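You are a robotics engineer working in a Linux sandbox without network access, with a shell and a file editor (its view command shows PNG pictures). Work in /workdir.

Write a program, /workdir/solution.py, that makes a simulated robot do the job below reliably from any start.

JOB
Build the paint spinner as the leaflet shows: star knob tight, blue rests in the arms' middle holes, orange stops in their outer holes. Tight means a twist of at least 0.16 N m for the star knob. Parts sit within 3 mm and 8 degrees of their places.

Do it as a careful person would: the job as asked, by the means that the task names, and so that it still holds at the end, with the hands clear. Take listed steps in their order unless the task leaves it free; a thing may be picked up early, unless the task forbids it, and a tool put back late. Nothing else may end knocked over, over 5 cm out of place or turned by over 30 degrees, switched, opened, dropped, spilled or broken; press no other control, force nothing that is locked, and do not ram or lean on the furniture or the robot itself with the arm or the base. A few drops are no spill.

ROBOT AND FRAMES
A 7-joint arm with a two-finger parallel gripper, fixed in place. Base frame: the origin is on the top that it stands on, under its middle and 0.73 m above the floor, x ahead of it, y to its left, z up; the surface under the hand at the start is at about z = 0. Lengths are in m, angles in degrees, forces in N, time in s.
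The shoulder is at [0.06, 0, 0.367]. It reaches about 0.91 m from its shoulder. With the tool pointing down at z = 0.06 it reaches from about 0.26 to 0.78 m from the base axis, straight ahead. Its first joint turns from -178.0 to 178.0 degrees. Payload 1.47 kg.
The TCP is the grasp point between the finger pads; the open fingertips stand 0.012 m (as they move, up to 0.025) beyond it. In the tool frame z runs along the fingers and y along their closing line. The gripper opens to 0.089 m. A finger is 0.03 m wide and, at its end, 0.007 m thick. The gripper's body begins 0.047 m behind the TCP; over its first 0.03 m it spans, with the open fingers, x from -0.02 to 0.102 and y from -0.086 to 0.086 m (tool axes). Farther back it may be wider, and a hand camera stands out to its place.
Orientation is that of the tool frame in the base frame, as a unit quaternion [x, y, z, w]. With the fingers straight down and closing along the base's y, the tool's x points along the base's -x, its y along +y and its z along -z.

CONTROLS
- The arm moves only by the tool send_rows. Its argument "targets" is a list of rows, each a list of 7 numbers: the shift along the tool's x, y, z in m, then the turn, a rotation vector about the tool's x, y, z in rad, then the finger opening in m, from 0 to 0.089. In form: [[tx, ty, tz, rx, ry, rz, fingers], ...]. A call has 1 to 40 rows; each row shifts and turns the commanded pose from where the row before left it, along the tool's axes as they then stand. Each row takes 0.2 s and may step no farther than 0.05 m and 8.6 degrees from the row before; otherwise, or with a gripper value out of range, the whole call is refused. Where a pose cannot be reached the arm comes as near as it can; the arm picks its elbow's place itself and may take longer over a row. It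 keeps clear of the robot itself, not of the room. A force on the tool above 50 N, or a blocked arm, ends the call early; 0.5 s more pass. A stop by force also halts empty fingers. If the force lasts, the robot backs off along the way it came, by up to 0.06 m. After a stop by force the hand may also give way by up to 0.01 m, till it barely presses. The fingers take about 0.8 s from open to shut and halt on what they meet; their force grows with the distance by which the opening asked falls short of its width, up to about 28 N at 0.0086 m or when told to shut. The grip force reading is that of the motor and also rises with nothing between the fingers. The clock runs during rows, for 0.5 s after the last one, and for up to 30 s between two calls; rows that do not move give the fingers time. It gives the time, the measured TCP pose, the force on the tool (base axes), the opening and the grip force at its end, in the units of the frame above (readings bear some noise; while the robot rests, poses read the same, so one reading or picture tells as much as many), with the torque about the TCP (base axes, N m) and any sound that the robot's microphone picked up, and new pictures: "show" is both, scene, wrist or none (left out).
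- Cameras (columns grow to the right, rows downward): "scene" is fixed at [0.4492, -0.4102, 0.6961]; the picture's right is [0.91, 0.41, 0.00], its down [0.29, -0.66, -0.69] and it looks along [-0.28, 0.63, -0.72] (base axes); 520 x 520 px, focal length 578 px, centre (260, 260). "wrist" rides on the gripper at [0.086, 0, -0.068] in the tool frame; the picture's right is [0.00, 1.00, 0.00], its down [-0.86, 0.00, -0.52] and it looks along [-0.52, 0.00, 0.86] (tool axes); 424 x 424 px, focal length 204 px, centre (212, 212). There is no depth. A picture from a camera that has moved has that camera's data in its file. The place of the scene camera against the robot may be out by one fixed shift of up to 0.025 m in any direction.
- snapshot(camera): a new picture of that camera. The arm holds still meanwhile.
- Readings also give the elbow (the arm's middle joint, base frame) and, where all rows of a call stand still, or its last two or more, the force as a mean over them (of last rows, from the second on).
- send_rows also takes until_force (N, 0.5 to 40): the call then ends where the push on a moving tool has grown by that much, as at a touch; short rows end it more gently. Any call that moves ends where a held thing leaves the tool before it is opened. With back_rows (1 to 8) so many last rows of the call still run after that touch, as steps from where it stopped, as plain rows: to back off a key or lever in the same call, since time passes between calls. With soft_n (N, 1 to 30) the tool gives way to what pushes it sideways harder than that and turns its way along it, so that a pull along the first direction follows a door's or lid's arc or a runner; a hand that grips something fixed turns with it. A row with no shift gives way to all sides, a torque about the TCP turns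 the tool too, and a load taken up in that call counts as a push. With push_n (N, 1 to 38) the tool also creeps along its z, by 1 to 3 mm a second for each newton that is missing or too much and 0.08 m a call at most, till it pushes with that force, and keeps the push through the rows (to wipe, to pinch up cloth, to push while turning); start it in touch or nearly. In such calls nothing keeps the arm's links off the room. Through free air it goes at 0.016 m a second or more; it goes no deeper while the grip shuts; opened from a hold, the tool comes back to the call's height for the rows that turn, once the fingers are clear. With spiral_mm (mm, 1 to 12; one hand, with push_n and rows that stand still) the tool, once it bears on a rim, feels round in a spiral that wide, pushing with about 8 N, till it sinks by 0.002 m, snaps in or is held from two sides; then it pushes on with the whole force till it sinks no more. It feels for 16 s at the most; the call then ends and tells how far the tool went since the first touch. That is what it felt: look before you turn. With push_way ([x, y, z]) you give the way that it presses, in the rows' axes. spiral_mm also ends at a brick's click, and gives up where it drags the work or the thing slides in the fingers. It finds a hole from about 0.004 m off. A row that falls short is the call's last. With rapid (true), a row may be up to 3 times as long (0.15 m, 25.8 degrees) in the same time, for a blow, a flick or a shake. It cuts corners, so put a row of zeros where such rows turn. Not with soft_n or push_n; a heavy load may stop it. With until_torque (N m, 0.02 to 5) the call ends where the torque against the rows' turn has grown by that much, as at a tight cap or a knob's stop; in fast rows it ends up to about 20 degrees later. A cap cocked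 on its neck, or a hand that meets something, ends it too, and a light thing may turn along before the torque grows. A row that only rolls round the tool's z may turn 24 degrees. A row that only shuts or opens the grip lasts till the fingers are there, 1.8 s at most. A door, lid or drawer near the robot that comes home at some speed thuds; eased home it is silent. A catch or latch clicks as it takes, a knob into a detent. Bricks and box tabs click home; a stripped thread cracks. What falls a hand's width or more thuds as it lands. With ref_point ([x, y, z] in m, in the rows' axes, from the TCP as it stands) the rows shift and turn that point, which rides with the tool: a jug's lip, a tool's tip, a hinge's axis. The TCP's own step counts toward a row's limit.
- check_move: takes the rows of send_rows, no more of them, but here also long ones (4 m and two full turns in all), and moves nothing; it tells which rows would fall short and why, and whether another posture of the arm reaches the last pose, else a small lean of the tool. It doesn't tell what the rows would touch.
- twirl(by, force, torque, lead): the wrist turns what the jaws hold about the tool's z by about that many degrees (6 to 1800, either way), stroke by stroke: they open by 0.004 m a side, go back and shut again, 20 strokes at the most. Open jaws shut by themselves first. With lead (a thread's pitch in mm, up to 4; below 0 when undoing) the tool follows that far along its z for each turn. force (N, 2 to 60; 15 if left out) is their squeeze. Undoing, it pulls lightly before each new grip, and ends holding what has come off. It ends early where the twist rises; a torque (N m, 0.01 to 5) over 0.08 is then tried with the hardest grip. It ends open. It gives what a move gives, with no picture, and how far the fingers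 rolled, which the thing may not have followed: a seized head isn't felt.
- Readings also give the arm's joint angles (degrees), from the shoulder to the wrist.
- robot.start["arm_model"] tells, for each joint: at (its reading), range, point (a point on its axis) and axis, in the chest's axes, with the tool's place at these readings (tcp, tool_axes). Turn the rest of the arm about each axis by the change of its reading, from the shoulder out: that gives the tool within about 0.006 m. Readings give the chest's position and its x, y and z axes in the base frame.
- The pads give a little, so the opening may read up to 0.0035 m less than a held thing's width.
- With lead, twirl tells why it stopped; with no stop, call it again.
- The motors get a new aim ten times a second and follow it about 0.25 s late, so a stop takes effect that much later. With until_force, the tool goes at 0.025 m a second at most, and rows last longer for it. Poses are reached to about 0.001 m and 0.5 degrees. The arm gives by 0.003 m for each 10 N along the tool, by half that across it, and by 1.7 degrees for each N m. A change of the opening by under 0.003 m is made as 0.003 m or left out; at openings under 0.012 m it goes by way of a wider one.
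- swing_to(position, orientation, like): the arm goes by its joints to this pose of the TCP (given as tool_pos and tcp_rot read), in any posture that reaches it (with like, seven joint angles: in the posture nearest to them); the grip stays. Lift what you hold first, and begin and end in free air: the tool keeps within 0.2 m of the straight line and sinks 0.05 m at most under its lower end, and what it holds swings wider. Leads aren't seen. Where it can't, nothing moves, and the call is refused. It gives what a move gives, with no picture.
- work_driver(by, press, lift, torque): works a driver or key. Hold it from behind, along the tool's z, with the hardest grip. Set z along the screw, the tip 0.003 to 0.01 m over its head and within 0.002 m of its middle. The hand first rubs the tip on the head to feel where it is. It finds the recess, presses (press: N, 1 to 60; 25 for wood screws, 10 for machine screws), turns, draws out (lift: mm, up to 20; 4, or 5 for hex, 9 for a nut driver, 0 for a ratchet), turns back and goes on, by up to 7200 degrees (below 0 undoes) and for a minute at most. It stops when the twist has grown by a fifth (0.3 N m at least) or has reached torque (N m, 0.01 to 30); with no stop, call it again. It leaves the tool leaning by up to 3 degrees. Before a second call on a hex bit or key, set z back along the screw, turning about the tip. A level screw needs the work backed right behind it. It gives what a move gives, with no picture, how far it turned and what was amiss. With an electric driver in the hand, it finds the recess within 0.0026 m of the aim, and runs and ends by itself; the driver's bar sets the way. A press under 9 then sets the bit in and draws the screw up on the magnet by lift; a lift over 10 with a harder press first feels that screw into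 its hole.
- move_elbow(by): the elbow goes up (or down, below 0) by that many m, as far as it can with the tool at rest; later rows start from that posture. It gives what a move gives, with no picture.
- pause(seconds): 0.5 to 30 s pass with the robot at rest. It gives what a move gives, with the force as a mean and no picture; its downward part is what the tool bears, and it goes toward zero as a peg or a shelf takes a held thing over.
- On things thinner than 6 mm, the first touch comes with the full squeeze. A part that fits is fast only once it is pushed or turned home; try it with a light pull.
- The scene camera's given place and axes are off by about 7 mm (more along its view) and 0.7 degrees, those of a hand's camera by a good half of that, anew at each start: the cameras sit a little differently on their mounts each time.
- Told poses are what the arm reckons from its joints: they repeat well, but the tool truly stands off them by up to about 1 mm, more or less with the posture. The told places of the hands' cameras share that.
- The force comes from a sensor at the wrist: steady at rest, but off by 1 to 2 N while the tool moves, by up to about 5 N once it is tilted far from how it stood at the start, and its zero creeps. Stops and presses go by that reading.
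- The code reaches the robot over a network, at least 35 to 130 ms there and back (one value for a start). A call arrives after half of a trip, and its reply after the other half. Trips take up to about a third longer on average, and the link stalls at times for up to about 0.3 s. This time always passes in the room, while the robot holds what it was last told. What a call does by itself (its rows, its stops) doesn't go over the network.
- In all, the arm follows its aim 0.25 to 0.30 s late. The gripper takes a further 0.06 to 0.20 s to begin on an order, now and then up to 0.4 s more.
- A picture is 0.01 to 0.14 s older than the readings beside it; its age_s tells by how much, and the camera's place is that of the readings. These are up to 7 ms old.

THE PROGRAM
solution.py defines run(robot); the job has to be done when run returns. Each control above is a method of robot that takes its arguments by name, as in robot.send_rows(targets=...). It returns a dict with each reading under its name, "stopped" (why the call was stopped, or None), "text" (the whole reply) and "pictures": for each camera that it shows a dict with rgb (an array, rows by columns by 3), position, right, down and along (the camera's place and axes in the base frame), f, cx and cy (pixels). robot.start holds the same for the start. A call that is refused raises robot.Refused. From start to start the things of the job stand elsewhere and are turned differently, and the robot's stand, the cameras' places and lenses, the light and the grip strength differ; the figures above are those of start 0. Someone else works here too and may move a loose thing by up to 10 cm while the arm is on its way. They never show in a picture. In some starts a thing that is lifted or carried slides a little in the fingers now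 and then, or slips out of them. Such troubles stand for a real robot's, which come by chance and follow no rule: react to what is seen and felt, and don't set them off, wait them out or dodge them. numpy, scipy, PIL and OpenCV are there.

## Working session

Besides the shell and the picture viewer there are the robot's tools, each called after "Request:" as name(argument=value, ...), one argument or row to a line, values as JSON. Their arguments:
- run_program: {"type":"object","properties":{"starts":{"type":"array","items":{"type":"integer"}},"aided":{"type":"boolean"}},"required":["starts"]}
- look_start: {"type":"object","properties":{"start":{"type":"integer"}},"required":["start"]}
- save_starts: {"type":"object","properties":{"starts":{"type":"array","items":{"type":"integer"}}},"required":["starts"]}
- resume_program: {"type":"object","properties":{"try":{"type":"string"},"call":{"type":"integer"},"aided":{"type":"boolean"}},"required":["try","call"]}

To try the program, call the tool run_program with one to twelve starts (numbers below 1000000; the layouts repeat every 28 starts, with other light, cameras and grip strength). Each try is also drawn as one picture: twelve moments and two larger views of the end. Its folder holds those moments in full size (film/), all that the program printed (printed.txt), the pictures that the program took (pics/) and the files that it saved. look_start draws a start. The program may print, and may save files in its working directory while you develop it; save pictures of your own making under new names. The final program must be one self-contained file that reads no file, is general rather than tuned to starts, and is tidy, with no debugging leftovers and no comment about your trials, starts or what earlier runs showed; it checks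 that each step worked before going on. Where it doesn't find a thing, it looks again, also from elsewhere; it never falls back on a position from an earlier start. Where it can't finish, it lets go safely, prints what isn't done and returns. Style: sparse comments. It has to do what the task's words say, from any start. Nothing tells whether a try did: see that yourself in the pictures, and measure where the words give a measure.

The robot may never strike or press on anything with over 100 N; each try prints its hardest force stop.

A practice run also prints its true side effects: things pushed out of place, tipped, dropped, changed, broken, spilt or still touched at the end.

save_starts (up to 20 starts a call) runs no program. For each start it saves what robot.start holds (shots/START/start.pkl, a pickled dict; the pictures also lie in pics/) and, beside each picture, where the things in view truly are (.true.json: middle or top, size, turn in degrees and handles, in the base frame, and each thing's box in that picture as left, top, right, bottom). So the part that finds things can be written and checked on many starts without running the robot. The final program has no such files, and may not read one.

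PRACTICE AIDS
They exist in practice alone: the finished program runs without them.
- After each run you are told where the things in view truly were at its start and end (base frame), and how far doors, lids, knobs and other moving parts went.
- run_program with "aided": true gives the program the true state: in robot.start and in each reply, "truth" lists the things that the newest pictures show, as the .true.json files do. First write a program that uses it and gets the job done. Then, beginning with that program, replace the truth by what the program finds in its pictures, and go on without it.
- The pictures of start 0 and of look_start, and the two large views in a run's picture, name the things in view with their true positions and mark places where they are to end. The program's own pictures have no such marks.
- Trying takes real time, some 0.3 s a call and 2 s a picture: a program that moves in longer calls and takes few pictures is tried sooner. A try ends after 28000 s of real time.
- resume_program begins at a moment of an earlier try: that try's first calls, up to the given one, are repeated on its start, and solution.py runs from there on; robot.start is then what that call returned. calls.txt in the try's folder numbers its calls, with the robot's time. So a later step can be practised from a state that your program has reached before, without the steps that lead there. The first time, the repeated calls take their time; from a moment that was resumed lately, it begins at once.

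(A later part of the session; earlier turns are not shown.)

View /workdir/pics/m.png

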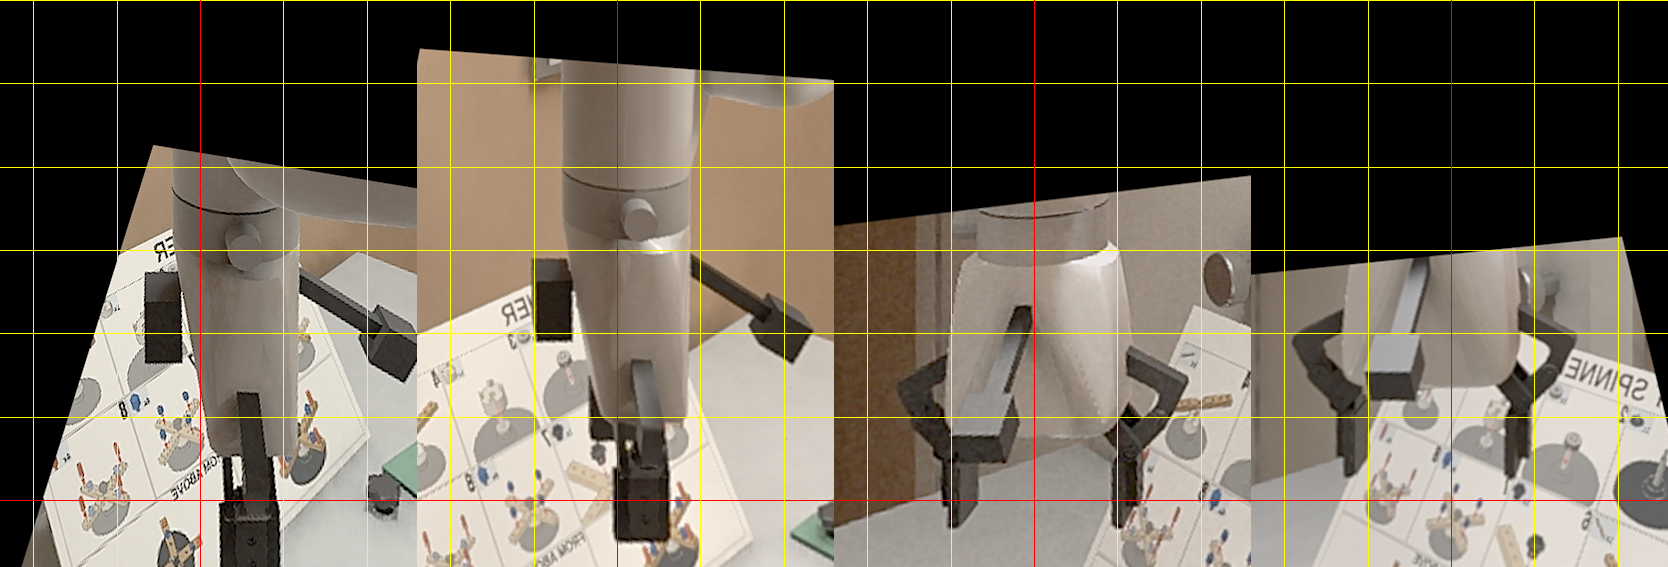

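```bash
mkdir -p /workdir/src; cd /workdir; cat > src/a_geometry.py <<'EOF'
"""Builds the paint spinner: bearing, hub, two arms, star knob, four rests, four stops.

Lengths are in metres, poses are 4x4 matrices in the base frame. A part's own z is its
axis and points up once it is mounted; its origin lies in its underside.
"""
import heapq
import itertools

import cv2
import numpy as np
from scipy.optimize import least_squares
from scipy.spatial.transform import Rotation

X, Y, Z = np.eye(3)
rad = np.radians


class Trouble(Exception):
    """A step did not work; it may be tried again."""


# ---------------------------------------------------------------- geometry

def norm(v):
    return np.linalg.norm(v, axis=-1)


def unit(v):
    return v / np.maximum(norm(v), 1e-12)[..., None]


def heading(angle):
    return np.stack([np.cos(angle), np.sin(angle), np.zeros_like(angle)], -1)


def bearing_of(v):
    return np.arctan2(v[..., 1], v[..., 0])


def wrap(angle, period=2 * np.pi):
    return (angle + period / 2) % period - period / 2


def pose(at=(0, 0, 0), turn=(0, 0, 0)):
    """Poses from positions and rotation vectors; leading axes broadcast."""
    at, turn = np.broadcast_arrays(np.asarray(at, float), np.asarray(turn, float))
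    out = np.zeros(at.shape[:-1] + (4, 4))
    out[..., :3, :3] = Rotation.from_rotvec(turn.reshape(-1, 3).copy()).as_matrix().reshape(at.shape + (3,))
    out[..., :3, 3] = at
    out[..., 3, 3] = 1
    return out


def spin(axis, angle):
    return pose(turn=np.asarray(angle, float)[..., None] * axis)


def inverse(T):
    return np.linalg.inv(T)


def carry(T, points):
    return points @ np.swapaxes(T[..., :3, :3], -1, -2) + T[..., None, :3, 3]


def turn_of(T):
    return Rotation.from_matrix(T[..., :3, :3]).as_rotvec()


def tilt_of(T):
    return np.arccos(np.clip(T[..., 2, 2], -1, 1))


def shifted(T, by):
    out = np.array(T)
    out[..., :3, 3] += by
    return out


class Solid:
    """A box, or a cylinder about its own z, given by its middle and half sizes."""

    def __init__(self, T, half, round=False):
        self.T, self.half, self.round = T, np.array(half, float), round

    def moved(self, T):
        return Solid(T @ self.T, self.half, self.round)

    def local(self, points):
        return (points - self.T[:3, 3]) @ self.T[:3, :3]

    def distance(self, points):
        p = self.local(points)
        if self.round:
            d = np.stack([np.hypot(p[..., 0], p[..., 1]) - self.half[0], np.abs(p[..., 2]) - self.half[2]], -1)
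        else:
            d = np.abs(p) - self.half
        return norm(np.maximum(d, 0)) + np.minimum(d.max(-1), 0)

    def hides(self, points, eye, grow=0.0):
        """Whether the solid stands between each point and the eye."""
        p, half = self.local(points), self.half + grow
        d = self.local(eye) - p + 1e-12
        a, b = (-half - p) / d, (half - p) / d
        near, far = np.minimum(a, b), np.maximum(a, b)
        if self.round:
            dd = d[..., 0] ** 2 + d[..., 1] ** 2
            mid = -(p[..., 0] * d[..., 0] + p[..., 1] * d[..., 1]) / dd
            chord = mid ** 2 - (p[..., 0] ** 2 + p[..., 1] ** 2 - half[0] ** 2) / dd
            span = np.sign(chord) * np.sqrt(np.abs(chord))
            near, far = np.maximum(near[..., 2], mid - span), np.minimum(far[..., 2], mid + span)
        else:
            near, far = near.max(-1), far.min(-1)
        return np.maximum(near, 0) < np.minimum(far, 1)


def box(low, high):
    low, high = np.array(low, float), np.array(high, float)
    return Solid(pose((low + high) / 2), (high - low) / 2)


def cylinder(radius, z0, z1, x=0.0, y=0.0):
    return Solid(pose((x, y, (z0 + z1) / 2)), (radius, radius, (z1 - z0) / 2), round=True)


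def balls(start, end, radius, count):
    return np.c_[np.linspace(start, end, count), np.broadcast_to(radius, count)]


def clearance(spheres, solids):
    """Least gap of each set of spheres (..., n, 4) to the solids."""
    gap = np.full(spheres.shape[:-1], 1.0)
    if spheres.size:
        flat = spheres.reshape(-1, 4)
        low, high = flat[:, :3].min(0), flat[:, :3].max(0)
        for solid in solids:
            middle = solid.T[:3, 3]
            if norm(middle - np.clip(middle, low, high)) < norm(solid.half) + 0.12:
                gap = np.minimum(gap, solid.distance(spheres[..., :3]) - spheres[..., 3])
    return gap.min(-1, initial=1.0)


def carry_balls(T, spheres):
    points = carry(T, spheres[:, :3])
    return np.concatenate([points, np.broadcast_to(spheres[:, 3:], points.shape[:-1] + (1,))], -1)


EOF
cat > src/b_robot.py <<'EOF'
# ---------------------------------------------------------------- the robot's own shape

JOINT_POINTS = np.array([[0.06, 0, 0.367], [0.06, 0, 0.367], [0.06, 0, 0.66], [0.1125, 0, 0.66],
                         [0.035, 0, 1.0025], [0.035, 0, 1.0025], [-0.041, 0, 1.0995]])
JOINT_AXES = (2, 1, 2, 1, 2, 1, 2)
JOINT_LOW = rad([-170, -112, -170, 30, -170, -90, -168])
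JOINT_HIGH = rad([170, 114, 170, 179.5, 170, 125, 168])
FLANGE_TO_TCP = pose((0, 0, 0.1498), Z * np.pi)
SHOULDER = JOINT_POINTS[0] * (1, 1, 0)
LINKS = {2: balls((0, 0, -0.1), (0.045, 0, 0), 0.062, 3),
         4: np.r_[balls((0, 0, -0.27), (0, 0, -0.07), 0.052, 5), [[0, 0, 0, 0.058]]],
         6: balls((0, 0, -0.11), (0, 0, 0), 0.042, 4)}
PLATE = box((-0.132, -0.13, 0.064), (0.149, 0.222, 0.101))
STAND = [PLATE, cylinder(0.135, 0, 0.07), cylinder(0.064, 0.1, 0.42, x=0.06), cylinder(0.03, 0.1, 1.2, -0.092, 0.17)]
TABLE = box((-2, -2, -1), (2, 2, 0))
CAMERA = pose((0.086, 0, -0.068), Y * rad(-31.1)) @ spin(Z, np.pi / 2) @ spin(Z, np.pi) @ spin(Z, np.pi)
OPEN = 0.088


def fingertip(opening):
    """How far the fingertips stand beyond the TCP; they swing forward as they close."""
    return np.sqrt(0.055 ** 2 - (opening / 2 - 0.009) ** 2) - 0.030


def finger_balls(opening):
    tip, parts = fingertip(opening), []
    for side in (-1, 1):
        for back, radius in ((0.0035, 0.0035), (0.011, 0.004), (0.021, 0.006), (0.033, 0.007)):
            y, x = side * (opening / 2 + radius), 0.0155 - radius
            parts.append(balls((-x, y, tip - back), (x, y, tip - back), radius, 4 if back < 0.02 else 3))
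    return np.concatenate(parts)


def hand_balls(opening):
    tip = fingertip(opening)
    parts = [balls((0, 0, -0.125), (0, 0, -0.1), (0.045, 0.036), 2),
             balls((-0.042, 0, -0.125), (-0.042, 0, -0.105), 0.02, 2),
             balls((0.05, 0, -0.125), (0.07, 0, -0.1), 0.012, 2), [[0.09, 0, -0.077, 0.025]]]
    for side in (-1, 1):
        parts += [balls((0, side * 0.029, -0.105), (0, side * 0.029, -0.072), (0.03, 0.026), 2),
                  balls((0, side * (opening / 2 + 0.012), tip - 0.046), (0, side * (opening / 2 + 0.027), tip - 0.064),
                        (0.012, 0.015), 2),
                  [[0, side * (opening / 4 + 0.042), tip - 0.085, 0.013]]]
    return np.concatenate(parts)


def hand_solids(opening):
    tip, solids = fingertip(opening), [box((-0.024, -0.056, -0.15), (0.024, 0.056, -0.047))]
    for side in (-1, 1):
        for wide, thick, ahead, behind in ((0.0155, 0.008, 0, 0.02), (0.0155, 0.014, 0.012, 0.042), (0.014, 0.04, 0.04, 0.08)):
            low, high = sorted((side * opening / 2, side * (opening / 2 + thick)))
            solids.append(box((-wide, low, tip - behind), (wide, high, tip - ahead)))
    return solids


def link_frames(q):
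    """Frames of the seven links for postures (n, 7)."""
    frames, T = [], np.eye(4)
    cos, sin = np.cos(q), np.sin(q)
    for i, axis in enumerate(JOINT_AXES):
        step = np.tile(np.eye(4), (len(q), 1, 1))
        a, b = (0, 1) if axis == 2 else (2, 0)
        step[:, a, a] = step[:, b, b] = cos[:, i]
        step[:, b, a], step[:, a, b] = sin[:, i], -sin[:, i]
        step[:, :3, 3] = JOINT_POINTS[i] - (JOINT_POINTS[i - 1] if i else 0)
        T = T @ step
        frames.append(T)
    return frames


def tool_pose(q):
    return link_frames(q)[-1] @ FLANGE_TO_TCP


def link_balls(q):
    frames = link_frames(q)
    return np.concatenate([carry_balls(frames[i], spheres) for i, spheres in LINKS.items()], 1)


def postures(goals, seed=None):
    """Elbow-up postures for tool poses (n, 4, 4), and whether each is reached."""
    if seed is None:
        swing = bearing_of(goals[:, :3, 3] - 0.25 * goals[:, :3, 2] - SHOULDER)
        q = np.tile([0, 0.2, 0, 2.3, 0, 0.7, 0], (len(goals), 1))
        q[:, 0] = swing
        q[:, 6] = wrap(swing - bearing_of(goals[:, :3, 1]) - np.pi / 2)
    else:
        q = np.array(np.broadcast_to(seed, (len(goals), 7)))
    rounds = 30 if seed is None else 12
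    for k in range(rounds):
        frames = link_frames(q)
        T = frames[-1] @ FLANGE_TO_TCP
        miss = np.c_[goals[:, :3, 3] - T[:, :3, 3], 0.3 * turn_of(goals @ np.swapaxes(T, 1, 2))]
        axes = np.stack([f[:, :3, a] for f, a in zip(frames, JOINT_AXES)], 1)
        levers = T[:, None, :3, 3] - np.stack([f[:, :3, 3] for f in frames], 1)
        Jt = np.concatenate([np.cross(axes, levers), 0.3 * axes], 2)
        J = np.swapaxes(Jt, 1, 2)
        pull = -q * (0, 0, 0.5, 0, 0.15, 0, 0) * (seed is None and k < rounds - 5)
        rest = miss[..., None] - J @ pull[..., None]
        step = pull + (Jt @ np.linalg.solve(J @ Jt + 1e-4 * np.eye(6), rest))[..., 0]
        q += step * np.minimum(1, 0.4 / (np.abs(step).max(1, keepdims=True) + 1e-9))
        if seed is None:
            q[:, 6] = wrap(q[:, 6])
        q[:, :6] = np.clip(q[:, :6], JOINT_LOW[:6], JOINT_HIGH[:6])
    return q, (norm(miss) < 5e-4) & (np.abs(q[:, 6]) < JOINT_HIGH[6])


def strain(q):
    """A cost that grows toward the joints' ends and with a twisted elbow or wrist."""
    near = np.maximum(0, 1 - np.minimum(q - JOINT_LOW, JOINT_HIGH - q) / rad([20, 20, 20, 6, 20, 20, 45]))
    return (near ** 2).sum(-1) + 0.4 * q[..., 2] ** 2 + 0.15 * q[..., 4] ** 2 + 0.03 * q[..., 6] ** 2


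def pointing_down(at, azimuth, lean=0.0):
    """Tool poses with the camera toward the azimuth; a positive lean lifts the camera's side."""
    return pose(at, np.asarray(azimuth, float)[..., None] * Z) @ spin(X, np.pi) @ spin(Y, lean)


# ---------------------------------------------------------------- moving

class Arm:
    """Moves the robot; `room` is a function that lists the solids to keep clear of."""

    def __init__(self, robot, room):
        self.robot, self.room = robot, room
        self.order = OPEN
        self.load = np.zeros((0, 4))
        self.note(robot.start)

    def note(self, reply):
        self.reply = reply
        self.T = pose(reply["tool_pos"], Rotation.from_quat(reply["tcp_rot"]).as_rotvec())
        self.q = rad(reply["joint angles"])
        self.opening = reply["width"]
        return reply

    def rows_to(self, goal, start=None, stride=0.045):
        start = self.T if start is None else start
        shift, turn = goal[:3, 3] - start[:3, 3], turn_of(inverse(start) @ goal)
        count = int(max(1, np.ceil(norm(shift) / stride), np.ceil(norm(turn) / rad(8))))
        return [[*((start @ pose(turn=turn * i / count))[:3, :3].T @ shift / count).tolist(),
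                 *(turn / count).tolist(), self.order] for i in range(count)]

    def send(self, rows, **options):
        return self.note(self.robot.send_rows(targets=rows, **options))

    def line(self, goal, stride=0.045, **options):
        """A straight move; returns why it stopped early, or None."""
        return self.send(self.rows_to(goal, stride=stride)[:40], **options)["stopped"]

    def miss(self, goal):
        return norm(goal[:3, 3] - self.T[:3, 3]) + 0.03 * norm(turn_of(inverse(self.T) @ goal))

    def can_follow(self, *goals):
        rows = [row for start, goal in zip((self.T,) + goals, goals) for row in self.rows_to(goal, start)]
        return "would fall short" not in self.robot.check_move(targets=rows[:40])["text"]

    def fingers(self, opening):
        self.order = float(np.clip(opening, 0, OPEN))
        self.send([[0, 0, 0, 0, 0, 0, self.order]])

    def gaps(self, q, opening=None, load=None, solids=None):
        """Least gap of arm, hand and load to the room, for each posture."""
        opening = self.opening if opening is None else opening
        solids = STAND + [TABLE] + (self.room() if solids is None else solids)
        hand = np.concatenate([finger_balls(opening), hand_balls(opening), self.load if load is None else load])
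        return np.minimum(clearance(carry_balls(tool_pose(q), hand), solids), clearance(link_balls(q)[:, 3:], solids))

    def free_way(self, a, b, margin):
        count = int(np.abs(b - a).max() / rad(2.5)) + 2
        gaps = self.gaps(np.linspace(a, b, count))
        ramp = np.linspace(0, 0.003 * count, count)
        return np.all(gaps >= np.minimum(margin, np.minimum(gaps[0] + ramp, gaps[-1] + ramp[::-1])) - 0.002)

    def route(self, goal, margin):
        """The shortest chain of clear joint moves from the present posture to the goal."""
        nodes = [self.q, goal]
        for q in (self.q, goal):
            T = tool_pose(q[None])[0]
            inward = unit((SHOULDER - T[:3, 3]) * (1, 1, 0))
            ways = np.array([Z * 0.05, Z * 0.12, Z * 0.22, Z * 0.12 + inward * 0.1, -T[:3, 2] * 0.08])
            above, reached = postures(shifted(np.tile(T, (len(ways), 1, 1)), ways), q)
            nodes += list(above[reached]) + [np.r_[q[0], rad([-18, 0, 125, 0, 74]), q[6]]]
        queue, done = [(0.0, [0])], set()
        while queue:
            cost, path = heapq.heappop(queue)
            if path[-1] in done or (len(path) > 1 and not self.free_way(nodes[path[-2]], nodes[path[-1]], margin)):
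                continue
            if path[-1] == 1:
                return [nodes[i] for i in path[1:]]
            done.add(path[-1])
            for i in set(range(len(nodes))) - done:
                heapq.heappush(queue, (cost + 0.5 + norm(nodes[i] - nodes[path[-1]]), path + [i]))
        return None

    def travel(self, goal):
        """Goes to a posture through free air."""
        for q in self.route(goal, 0.025) or self.route(goal, 0.012) or [None]:
            if q is None:
                raise Trouble("no clear way for the arm")
            T = tool_pose(q[None])[0]
            try:
                self.note(self.robot.swing_to(position=T[:3, 3].tolist(), like=np.degrees(q).tolist(),
                                              orientation=Rotation.from_matrix(T[:3, :3]).as_quat().tolist()))
            except self.robot.Refused as refusal:
                raise Trouble(f"the arm can't go there: {refusal}") from None
            if self.reply["stopped"] or self.miss(T) > 0.01:
                raise Trouble(f"the arm stopped on its way: {self.reply['stopped']}")


EOF
cat > dev/t5.py <<'EOF'
exec(open('src/a_geometry.py').read()+open('src/b_robot.py').read())
import pickle,time
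np.set_printoptions(precision=3,suppress=True,linewidth=200)
print(CAMERA)
d=pickle.load(open('shots/0/start.pkl','rb'));print(tool_pose(rad(d['arm_model']['at'])[None]))
rng=np.random.default_rng(0);n=2000
T=pointing_down(np.c_[rng.uniform(0.2,0.6,n),rng.uniform(-0.3,0.3,n),rng.uniform(0.03,0.2,n)],rng.uniform(-3,3,n),rng.uniform(-0.4,1.2,n))
t=time.time();q,ok=postures(T);print(time.time()-t,ok.mean())
print(pointing_down([0.3,0,0.1],0.,0.5))
for r in (0.19,0.25,0.4):
  for lean in (0,0.5,1.1):
    T=pointing_down(np.tile([0.06+r,0,0.04],(6,1)),rad([0,45,90,135,160,180]),lean);q,ok=postures(T);print(r,lean,ok,np.degrees(q[2]).round(),np.degrees(q[3]).round())
EOF
python3 dev/t5.py
```

```text
[[ 0.    -0.856 -0.517  0.086]
 [ 1.     0.     0.     0.   ]
 [ 0.    -0.517  0.856 -0.068]
 [ 0.     0.     0.     1.   ]]
[[[-1.     0.    -0.001  0.419]
  [ 0.     1.    -0.     0.034]
  [ 0.001 -0.    -1.     0.319]
  [ 0.     0.     0.     1.   ]]]
0.26699304580688477 0.787
[[ 0.878  0.     0.479  0.3  ]
 [ 0.    -1.    -0.     0.   ]
 [ 0.479  0.    -0.878  0.1  ]
 [ 0.     0.     0.     1.   ]]
0.19 0 [False False False False False False] [ -0.  14.   0. 180.  -0. -14. -90.] [  -0.   14.   -0.  180.   -0.  -14. -135.]
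0.19 0.5 [False False False False False False] [-20.  15.   5. 166.  75.  27. 179.] [ -17.   17.    6.  161.   29.   30. -175.]
0.19 1.1 [False  True False False False False] [ -55.   38.    9.  148.   43.   55. -180.] [ -27.   41.    4.  133.   19.   68. -175.]
0.25 0 [ True  True  True  True  True False] [ -0.  16.   0. 170.  -0.  -5. -90.] [   0.   16.   -0.  170.    0.   -5. -135.]
0.25 0.5 [ True False False False False False] [ -19.   18.    6.  158.   69.   28. -171.] [ -15.   22.    5.  150.   25.   35. -169.]
0.25 1.1 [False  True False False False False] [ -47.   40.    9.  140.   48.   59. -175.] [ -24.   46.    4.  121.   20.   74. -172.]
0.4 0 [ True  True  True  True  True False] [ -0.  26.   0. 142.  -0.  12. -90.] [  -0.   26.    0.  142.    0.   12. -135.]
0.4 0.5 [ True  True  True  True False False] [ -20.   31.   11.  134.   48.   31. -146.] [ -12.   36.    5.  120.   19.   49. -159.]
0.4 1.1 [False False  True  True False False] [ -36.   48.   10.  117.   51.   65. -161.] [ -20.   62.    5.   85.   22.   92. -162.]
```

```bash
cd /workdir; sed -i 's/^CAMERA = .*/CAMERA = pose((0.086, 0, -0.068), Y * rad(-31.1)) @ spin(Z, np.pi \/ 2)/' src/b_robot.py
cat > dev/collect.py <<'EOF'
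import pickle
def run(robot):
    truth={}
    def learn(r):
        cnt={}
        for t in r.get('truth',[]):
            if 'centre' not in t: continue
            key=next((k for k,v in truth.items() if v['name']==t['name'] and (t['name'] not in('spinner arm','blue canvas rest','orange canvas stop') or norm(np.array(v['centre'])-t['centre'])<0.012)),len(truth))
            truth[key]=t
    learn(robot.start)
    def room():
        out=[]
        for t in truth.values():
            c=np.array(t['centre'])
            if 'corners' in t: out.append(cylinder(0.11,0,t['top_z'],c[0],c[1]))
            elif 'leaflet' in t['name']:
                T=pose((c[0],c[1],0),Z*rad(t['yaw']))
                out.append(box((-0.21,-0.01,0),(0.21,0.01,0.3)).moved(T@pose((0,-0.09,0),X*rad(-27))))
                out.append(box((-0.21,0.04,0),(0.21,0.1,0.26)).moved(T))
            else:
                s=np.array(t['size'])/2; s[2]=(t['foot_top_z'][1]-t['foot_top_z'][0])/2
                out.append(Solid(pose(c,Z*rad(t['yaw'])),s))
        return out
    arm=Arm(robot,room); shots=[dict(tag='start',pic=robot.start['pictures']['wrist'],T=arm.T,w=arm.opening,truth=robot.start['truth'])]
    def snap(tag):
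        r=robot.snapshot(camera='wrist'); learn(r)
        shots.append(dict(tag=tag,pic=r['pictures']['wrist'],T=arm.T,w=arm.opening,truth=r['truth']))
    arm.line(shifted(arm.T,Z*(0.37-arm.T[2,3])))
    az=rad(np.arange(-75,106,30.))
    if arm.q[0]>0.3: az=az[::-1]
    for a in az:
        q,ok=postures(pointing_down(SHOULDER+0.39*heading(a)+Z*0.35,a,rad(20))[None])
        try: arm.travel(q[0]); snap('survey')
        except Trouble as e: print('survey',np.degrees(a),e)
    def viewpoint(c,dist,seen):
        radial=bearing_of(c-SHOULDER)
        C=[]
        for a,lean,(u,v),d in itertools.product(rad(np.arange(-160,161,40.)),(0,-0.35,0.35),((0,-0.55),(0,-0.05),(-0.5,-0.4),(0.5,-0.4)),(dist,dist*1.3)):
            T=pointing_down((0,0,0),radial+a,lean); cam=T@CAMERA; ray=cam[:3,:3]@unit(np.array([u,v,1]))
            C.append((shifted(T,c-d*ray-cam[:3,3]),ray,d))
        T=np.array([x[0] for x in C]); rays=np.array([x[1] for x in C]); d=np.array([x[2] for x in C])
        q,ok=postures(T); ok&=(arm.gaps(q)>0.025)&(rays[:,2]<-0.7)
        eye=c-rays*d[:,None]
        for i in np.flatnonzero(ok):
            ok[i]=not PLATE.hides(c[None],eye[i],0.015)[0]
        cost=strain(q)+0.3*norm(q-arm.q)+3*(d/dist-1)
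        if seen:
            ang=np.arccos(np.clip(rays@np.array(seen).T,-1,1)).min(1); cost+=6*np.maximum(0,rad(42)-ang)
        else: cost+=3*np.arccos(-rays[:,2])
        for i in np.argsort(np.where(ok,cost,1e9))[:min(4,ok.sum())]:
            try:
                arm.travel(q[i]); seen.append(rays[i]); return True
            except Trouble as e: print('view',c,e)
    order=[]; board=set()
    for k,t in truth.items():
        n=t['name']
        if 'canvas' in n and abs(t['foot_top_z'][0]-0.01)<0.0012 and t['tilt']==0:
            if n in board: continue
            board.add(n)
        if any(w in n for w in('foot','bearing','hub','arm','knob','canvas')): order.append(k)
    order.sort(key=lambda k:bearing_of(np.array(truth[k]['centre'])-SHOULDER)*(1 if arm.q[0]<0 else -1))
    for k in order:
        seen=[]; n=truth[k]['name']
        for j in range(2 if 'canvas' in n and truth[k]['tilt']==0 or 'foot' in n else 3):
            if viewpoint(np.array(truth[k]['centre']),0.22 if 'arm' in n else 0.17,seen): snap(f'{k}:{n}')
    pickle.dump(dict(shots=shots,truth=truth,scene=robot.start['pictures']['scene']),open('data.pkl','wb'))
    print(len(shots),'shots')
EOF
cat src/a_geometry.py src/b_robot.py dev/collect.py > solution.py
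```

```text
(no output)
```

Request:
run_program(
  starts=[16,23],
  aided=true,
)

```text
start 16: the program ran to its end; ended at 75 s after 68 calls; force stops 0; side effects: none; picture: runs/008_start16/film.png
truly, at the start (base frame, m): spinner foot middle [0.33, 0.29, 0.043], turned 0.0 degrees; thrust bearing middle [0.125, 0.445, 0.013], turned -93.0 degrees; spinner hub middle [0.19, 0.329, 0.022], turned -147.0 degrees; spinner arm middle [0.019, 0.324, 0.015], turned 87.0 degrees; spinner arm middle [0.074, 0.321, 0.015], turned 87.0 degrees; blue canvas rest middle [0.611, 0.189, 0.017], turned -15.0 degrees; blue canvas rest middle [0.52, 0.246, 0.027], turned 0.0 degrees; blue canvas rest middle [0.52, 0.294, 0.027], turned 0.0 degrees; blue canvas rest middle [0.48, 0.36, 0.017], turned 52.0 degrees; orange canvas stop middle [0.57, 0.198, 0.034], turned 0.0 degrees; orange canvas stop middle [0.57, 0.246, 0.034], turned 0.0 degrees; orange canvas stop middle [0.57, 0.294, 0.034], turned 0.0 degrees; orange canvas stop middle [0.57, 0.342, 0.034], turned 0.0 degrees; star knob middle [0.246, 0.421, 0.012], turned 176.0 degrees; spinner parts board middle [0.086, 0.32, 0.004], turned -3.0 degrees; spinner leaflet middle [0.427, 0.599, 0.133], turned 2.0 degrees
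truly, at the end (base frame, m): spinner foot middle [0.33, 0.29, 0.043], turned 0.0 degrees; thrust bearing middle [0.125, 0.445, 0.013], turned -93.0 degrees; spinner hub middle [0.19, 0.329, 0.022], turned -147.0 degrees; spinner arm middle [0.019, 0.324, 0.015], turned 87.0 degrees; spinner arm middle [0.074, 0.321, 0.015], turned 87.0 degrees; blue canvas rest middle [0.611, 0.189, 0.017], turned -15.0 degrees; blue canvas rest middle [0.52, 0.246, 0.027], turned 0.0 degrees; blue canvas rest middle [0.52, 0.294, 0.027], turned 0.0 degrees; blue canvas rest middle [0.48, 0.36, 0.017], turned 52.0 degrees; orange canvas stop middle [0.57, 0.198, 0.034], turned 0.0 degrees; orange canvas stop middle [0.57, 0.246, 0.034], turned 0.0 degrees; orange canvas stop middle [0.57, 0.294, 0.034], turned 0.0 degrees; orange canvas stop middle [0.57, 0.342, 0.034], turned 0.0 degrees; star knob middle [0.246, 0.421, 0.012], turned 176.0 degrees; yellow t-shirt middle [-0.144, 0.369, 0.031], its own corners (two of the hem, then the upper outer ends) [[-0.176, 0.357, 0.009], [-0.15, 0.35, 0.001], [-0.086, 0.282, 0.001], [-0.171, 0.468, 0.002]], the middle of its top edge [-0.1, 0.385, 0.002], 21% lying open; spinner parts board middle [0.086, 0.32, 0.004], turned -3.0 degrees
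33 shots

start 23: the program ran to its end; ended at 86 s after 74 calls; force stops 0; side effects: none; picture: runs/008_start23/film.png
truly, at the start (base frame, m): spinner foot middle [0.226, 0.184, 0.043], turned -45.0 degrees; thrust bearing middle [0.107, 0.296, 0.013], turned 42.0 degrees; spinner hub middle [0.215, 0.427, 0.022], turned -27.0 degrees; spinner arm middle [0.014, 0.453, 0.013], turned -135.0 degrees; spinner arm middle [0.059, 0.373, 0.015], turned 45.0 degrees; blue canvas rest middle [0.261, -0.031, 0.017], turned -79.0 degrees; blue canvas rest middle [0.33, 0.018, 0.027], turned -45.0 degrees; blue canvas rest middle [0.461, 0.042, 0.025], turned 130.0 degrees; blue canvas rest middle [0.432, 0.102, 0.017], turned 155.0 degrees; orange canvas stop middle [0.331, -0.051, 0.034], turned -45.0 degrees; orange canvas stop middle [0.365, -0.017, 0.034], turned -45.0 degrees; orange canvas stop middle [0.399, 0.017, 0.034], turned -45.0 degrees; orange canvas stop middle [0.372, 0.12, 0.024], turned -168.0 degrees; star knob middle [0.163, 0.381, 0.02], turned -45.0 degrees; peg board middle [0.364, 0.018, 0.011], turned -45.0 degrees; red tea towel middle [0.56, -0.097, 0.019], its own corners [[0.561, -0.046, 0.001], [0.475, -0.085, 0.024], [0.479, -0.14, 0.003], [0.655, -0.185, 0.001]], 33% lying open
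truly, at the end (base frame, m): spinner foot middle [0.226, 0.184, 0.043], turned -45.0 degrees; thrust bearing middle [0.107, 0.296, 0.013], turned 42.0 degrees; spinner hub middle [0.215, 0.427, 0.022], turned -27.0 degrees; spinner arm middle [0.014, 0.453, 0.013], turned -135.0 degrees; spinner arm middle [0.059, 0.373, 0.015], turned 45.0 degrees; blue canvas rest middle [0.261, -0.031, 0.017], turned -79.0 degrees; blue canvas rest middle [0.33, 0.018, 0.027], turned -45.0 degrees; blue canvas rest middle [0.461, 0.042, 0.025], turned 130.0 degrees; blue canvas rest middle [0.432, 0.102, 0.017], turned 155.0 degrees; orange canvas stop middle [0.331, -0.051, 0.034], turned -45.0 degrees; orange canvas stop middle [0.365, -0.017, 0.034], turned -45.0 degrees; orange canvas stop middle [0.399, 0.017, 0.034], turned -45.0 degrees; orange canvas stop middle [0.372, 0.12, 0.024], turned -168.0 degrees; star knob middle [0.163, 0.381, 0.02], turned -45.0 degrees; yellow t-shirt middle [-0.054, 0.575, 0.031], its own corners (two of the hem, then the upper outer ends) [[-0.084, 0.589, 0.009], [-0.071, 0.566, 0.001], [-0.073, 0.472, 0.001], [-0.002, 0.664, 0.002]], the middle of its top edge [-0.011, 0.556, 0.002], 21% lying open; spinner parts board middle [0.067, 0.364, 0.004], turned -45.0 degrees
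37 shots
```

```bash
cd /workdir; cat > dev/sheet.py <<'EOF'
import sys,pickle
from PIL import Image
d=pickle.load(open(sys.argv[1],'rb'))['shots']; idx=eval(sys.argv[2]); cols=int(sys.argv[3])
W=Image.new('RGB',(424*cols,340*((len(idx)+cols-1)//cols)))
for k,i in enumerate(idx): W.paste(Image.fromarray(d[i]['pic']['rgb'][:340]),(k%cols*424,k//cols*340))
W.save('pics/m.png'); print([(i,s['tag']) for i,s in enumerate(d)])
EOF
python3 dev/sheet.py runs/008_start16/data.pkl "[3,4,5,6,7,10,11,16,17,18,19,20,21,22,23,28]" 4
```

```text
[(0, 'start'), (1, 'survey'), (2, 'survey'), (3, 'survey'), (4, 'survey'), (5, 'survey'), (6, 'survey'), (7, 'survey'), (8, '5:blue canvas rest'), (9, '5:blue canvas rest'), (10, '9:orange canvas stop'), (11, '9:orange canvas stop'), (12, '6:blue canvas rest'), (13, '6:blue canvas rest'), (14, '8:blue canvas rest'), (15, '8:blue canvas rest'), (16, '0:spinner foot'), (17, '0:spinner foot'), (18, '13:star knob'), (19, '13:star knob'), (20, '13:star knob'), (21, '2:spinner hub'), (22, '2:spinner hub'), (23, '2:spinner hub'), (24, '1:thrust bearing'), (25, '1:thrust bearing'), (26, '1:thrust bearing'), (27, '4:spinner arm'), (28, '4:spinner arm'), (29, '4:spinner arm'), (30, '3:spinner arm'), (31, '3:spinner arm'), (32, '3:spinner arm')]
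```

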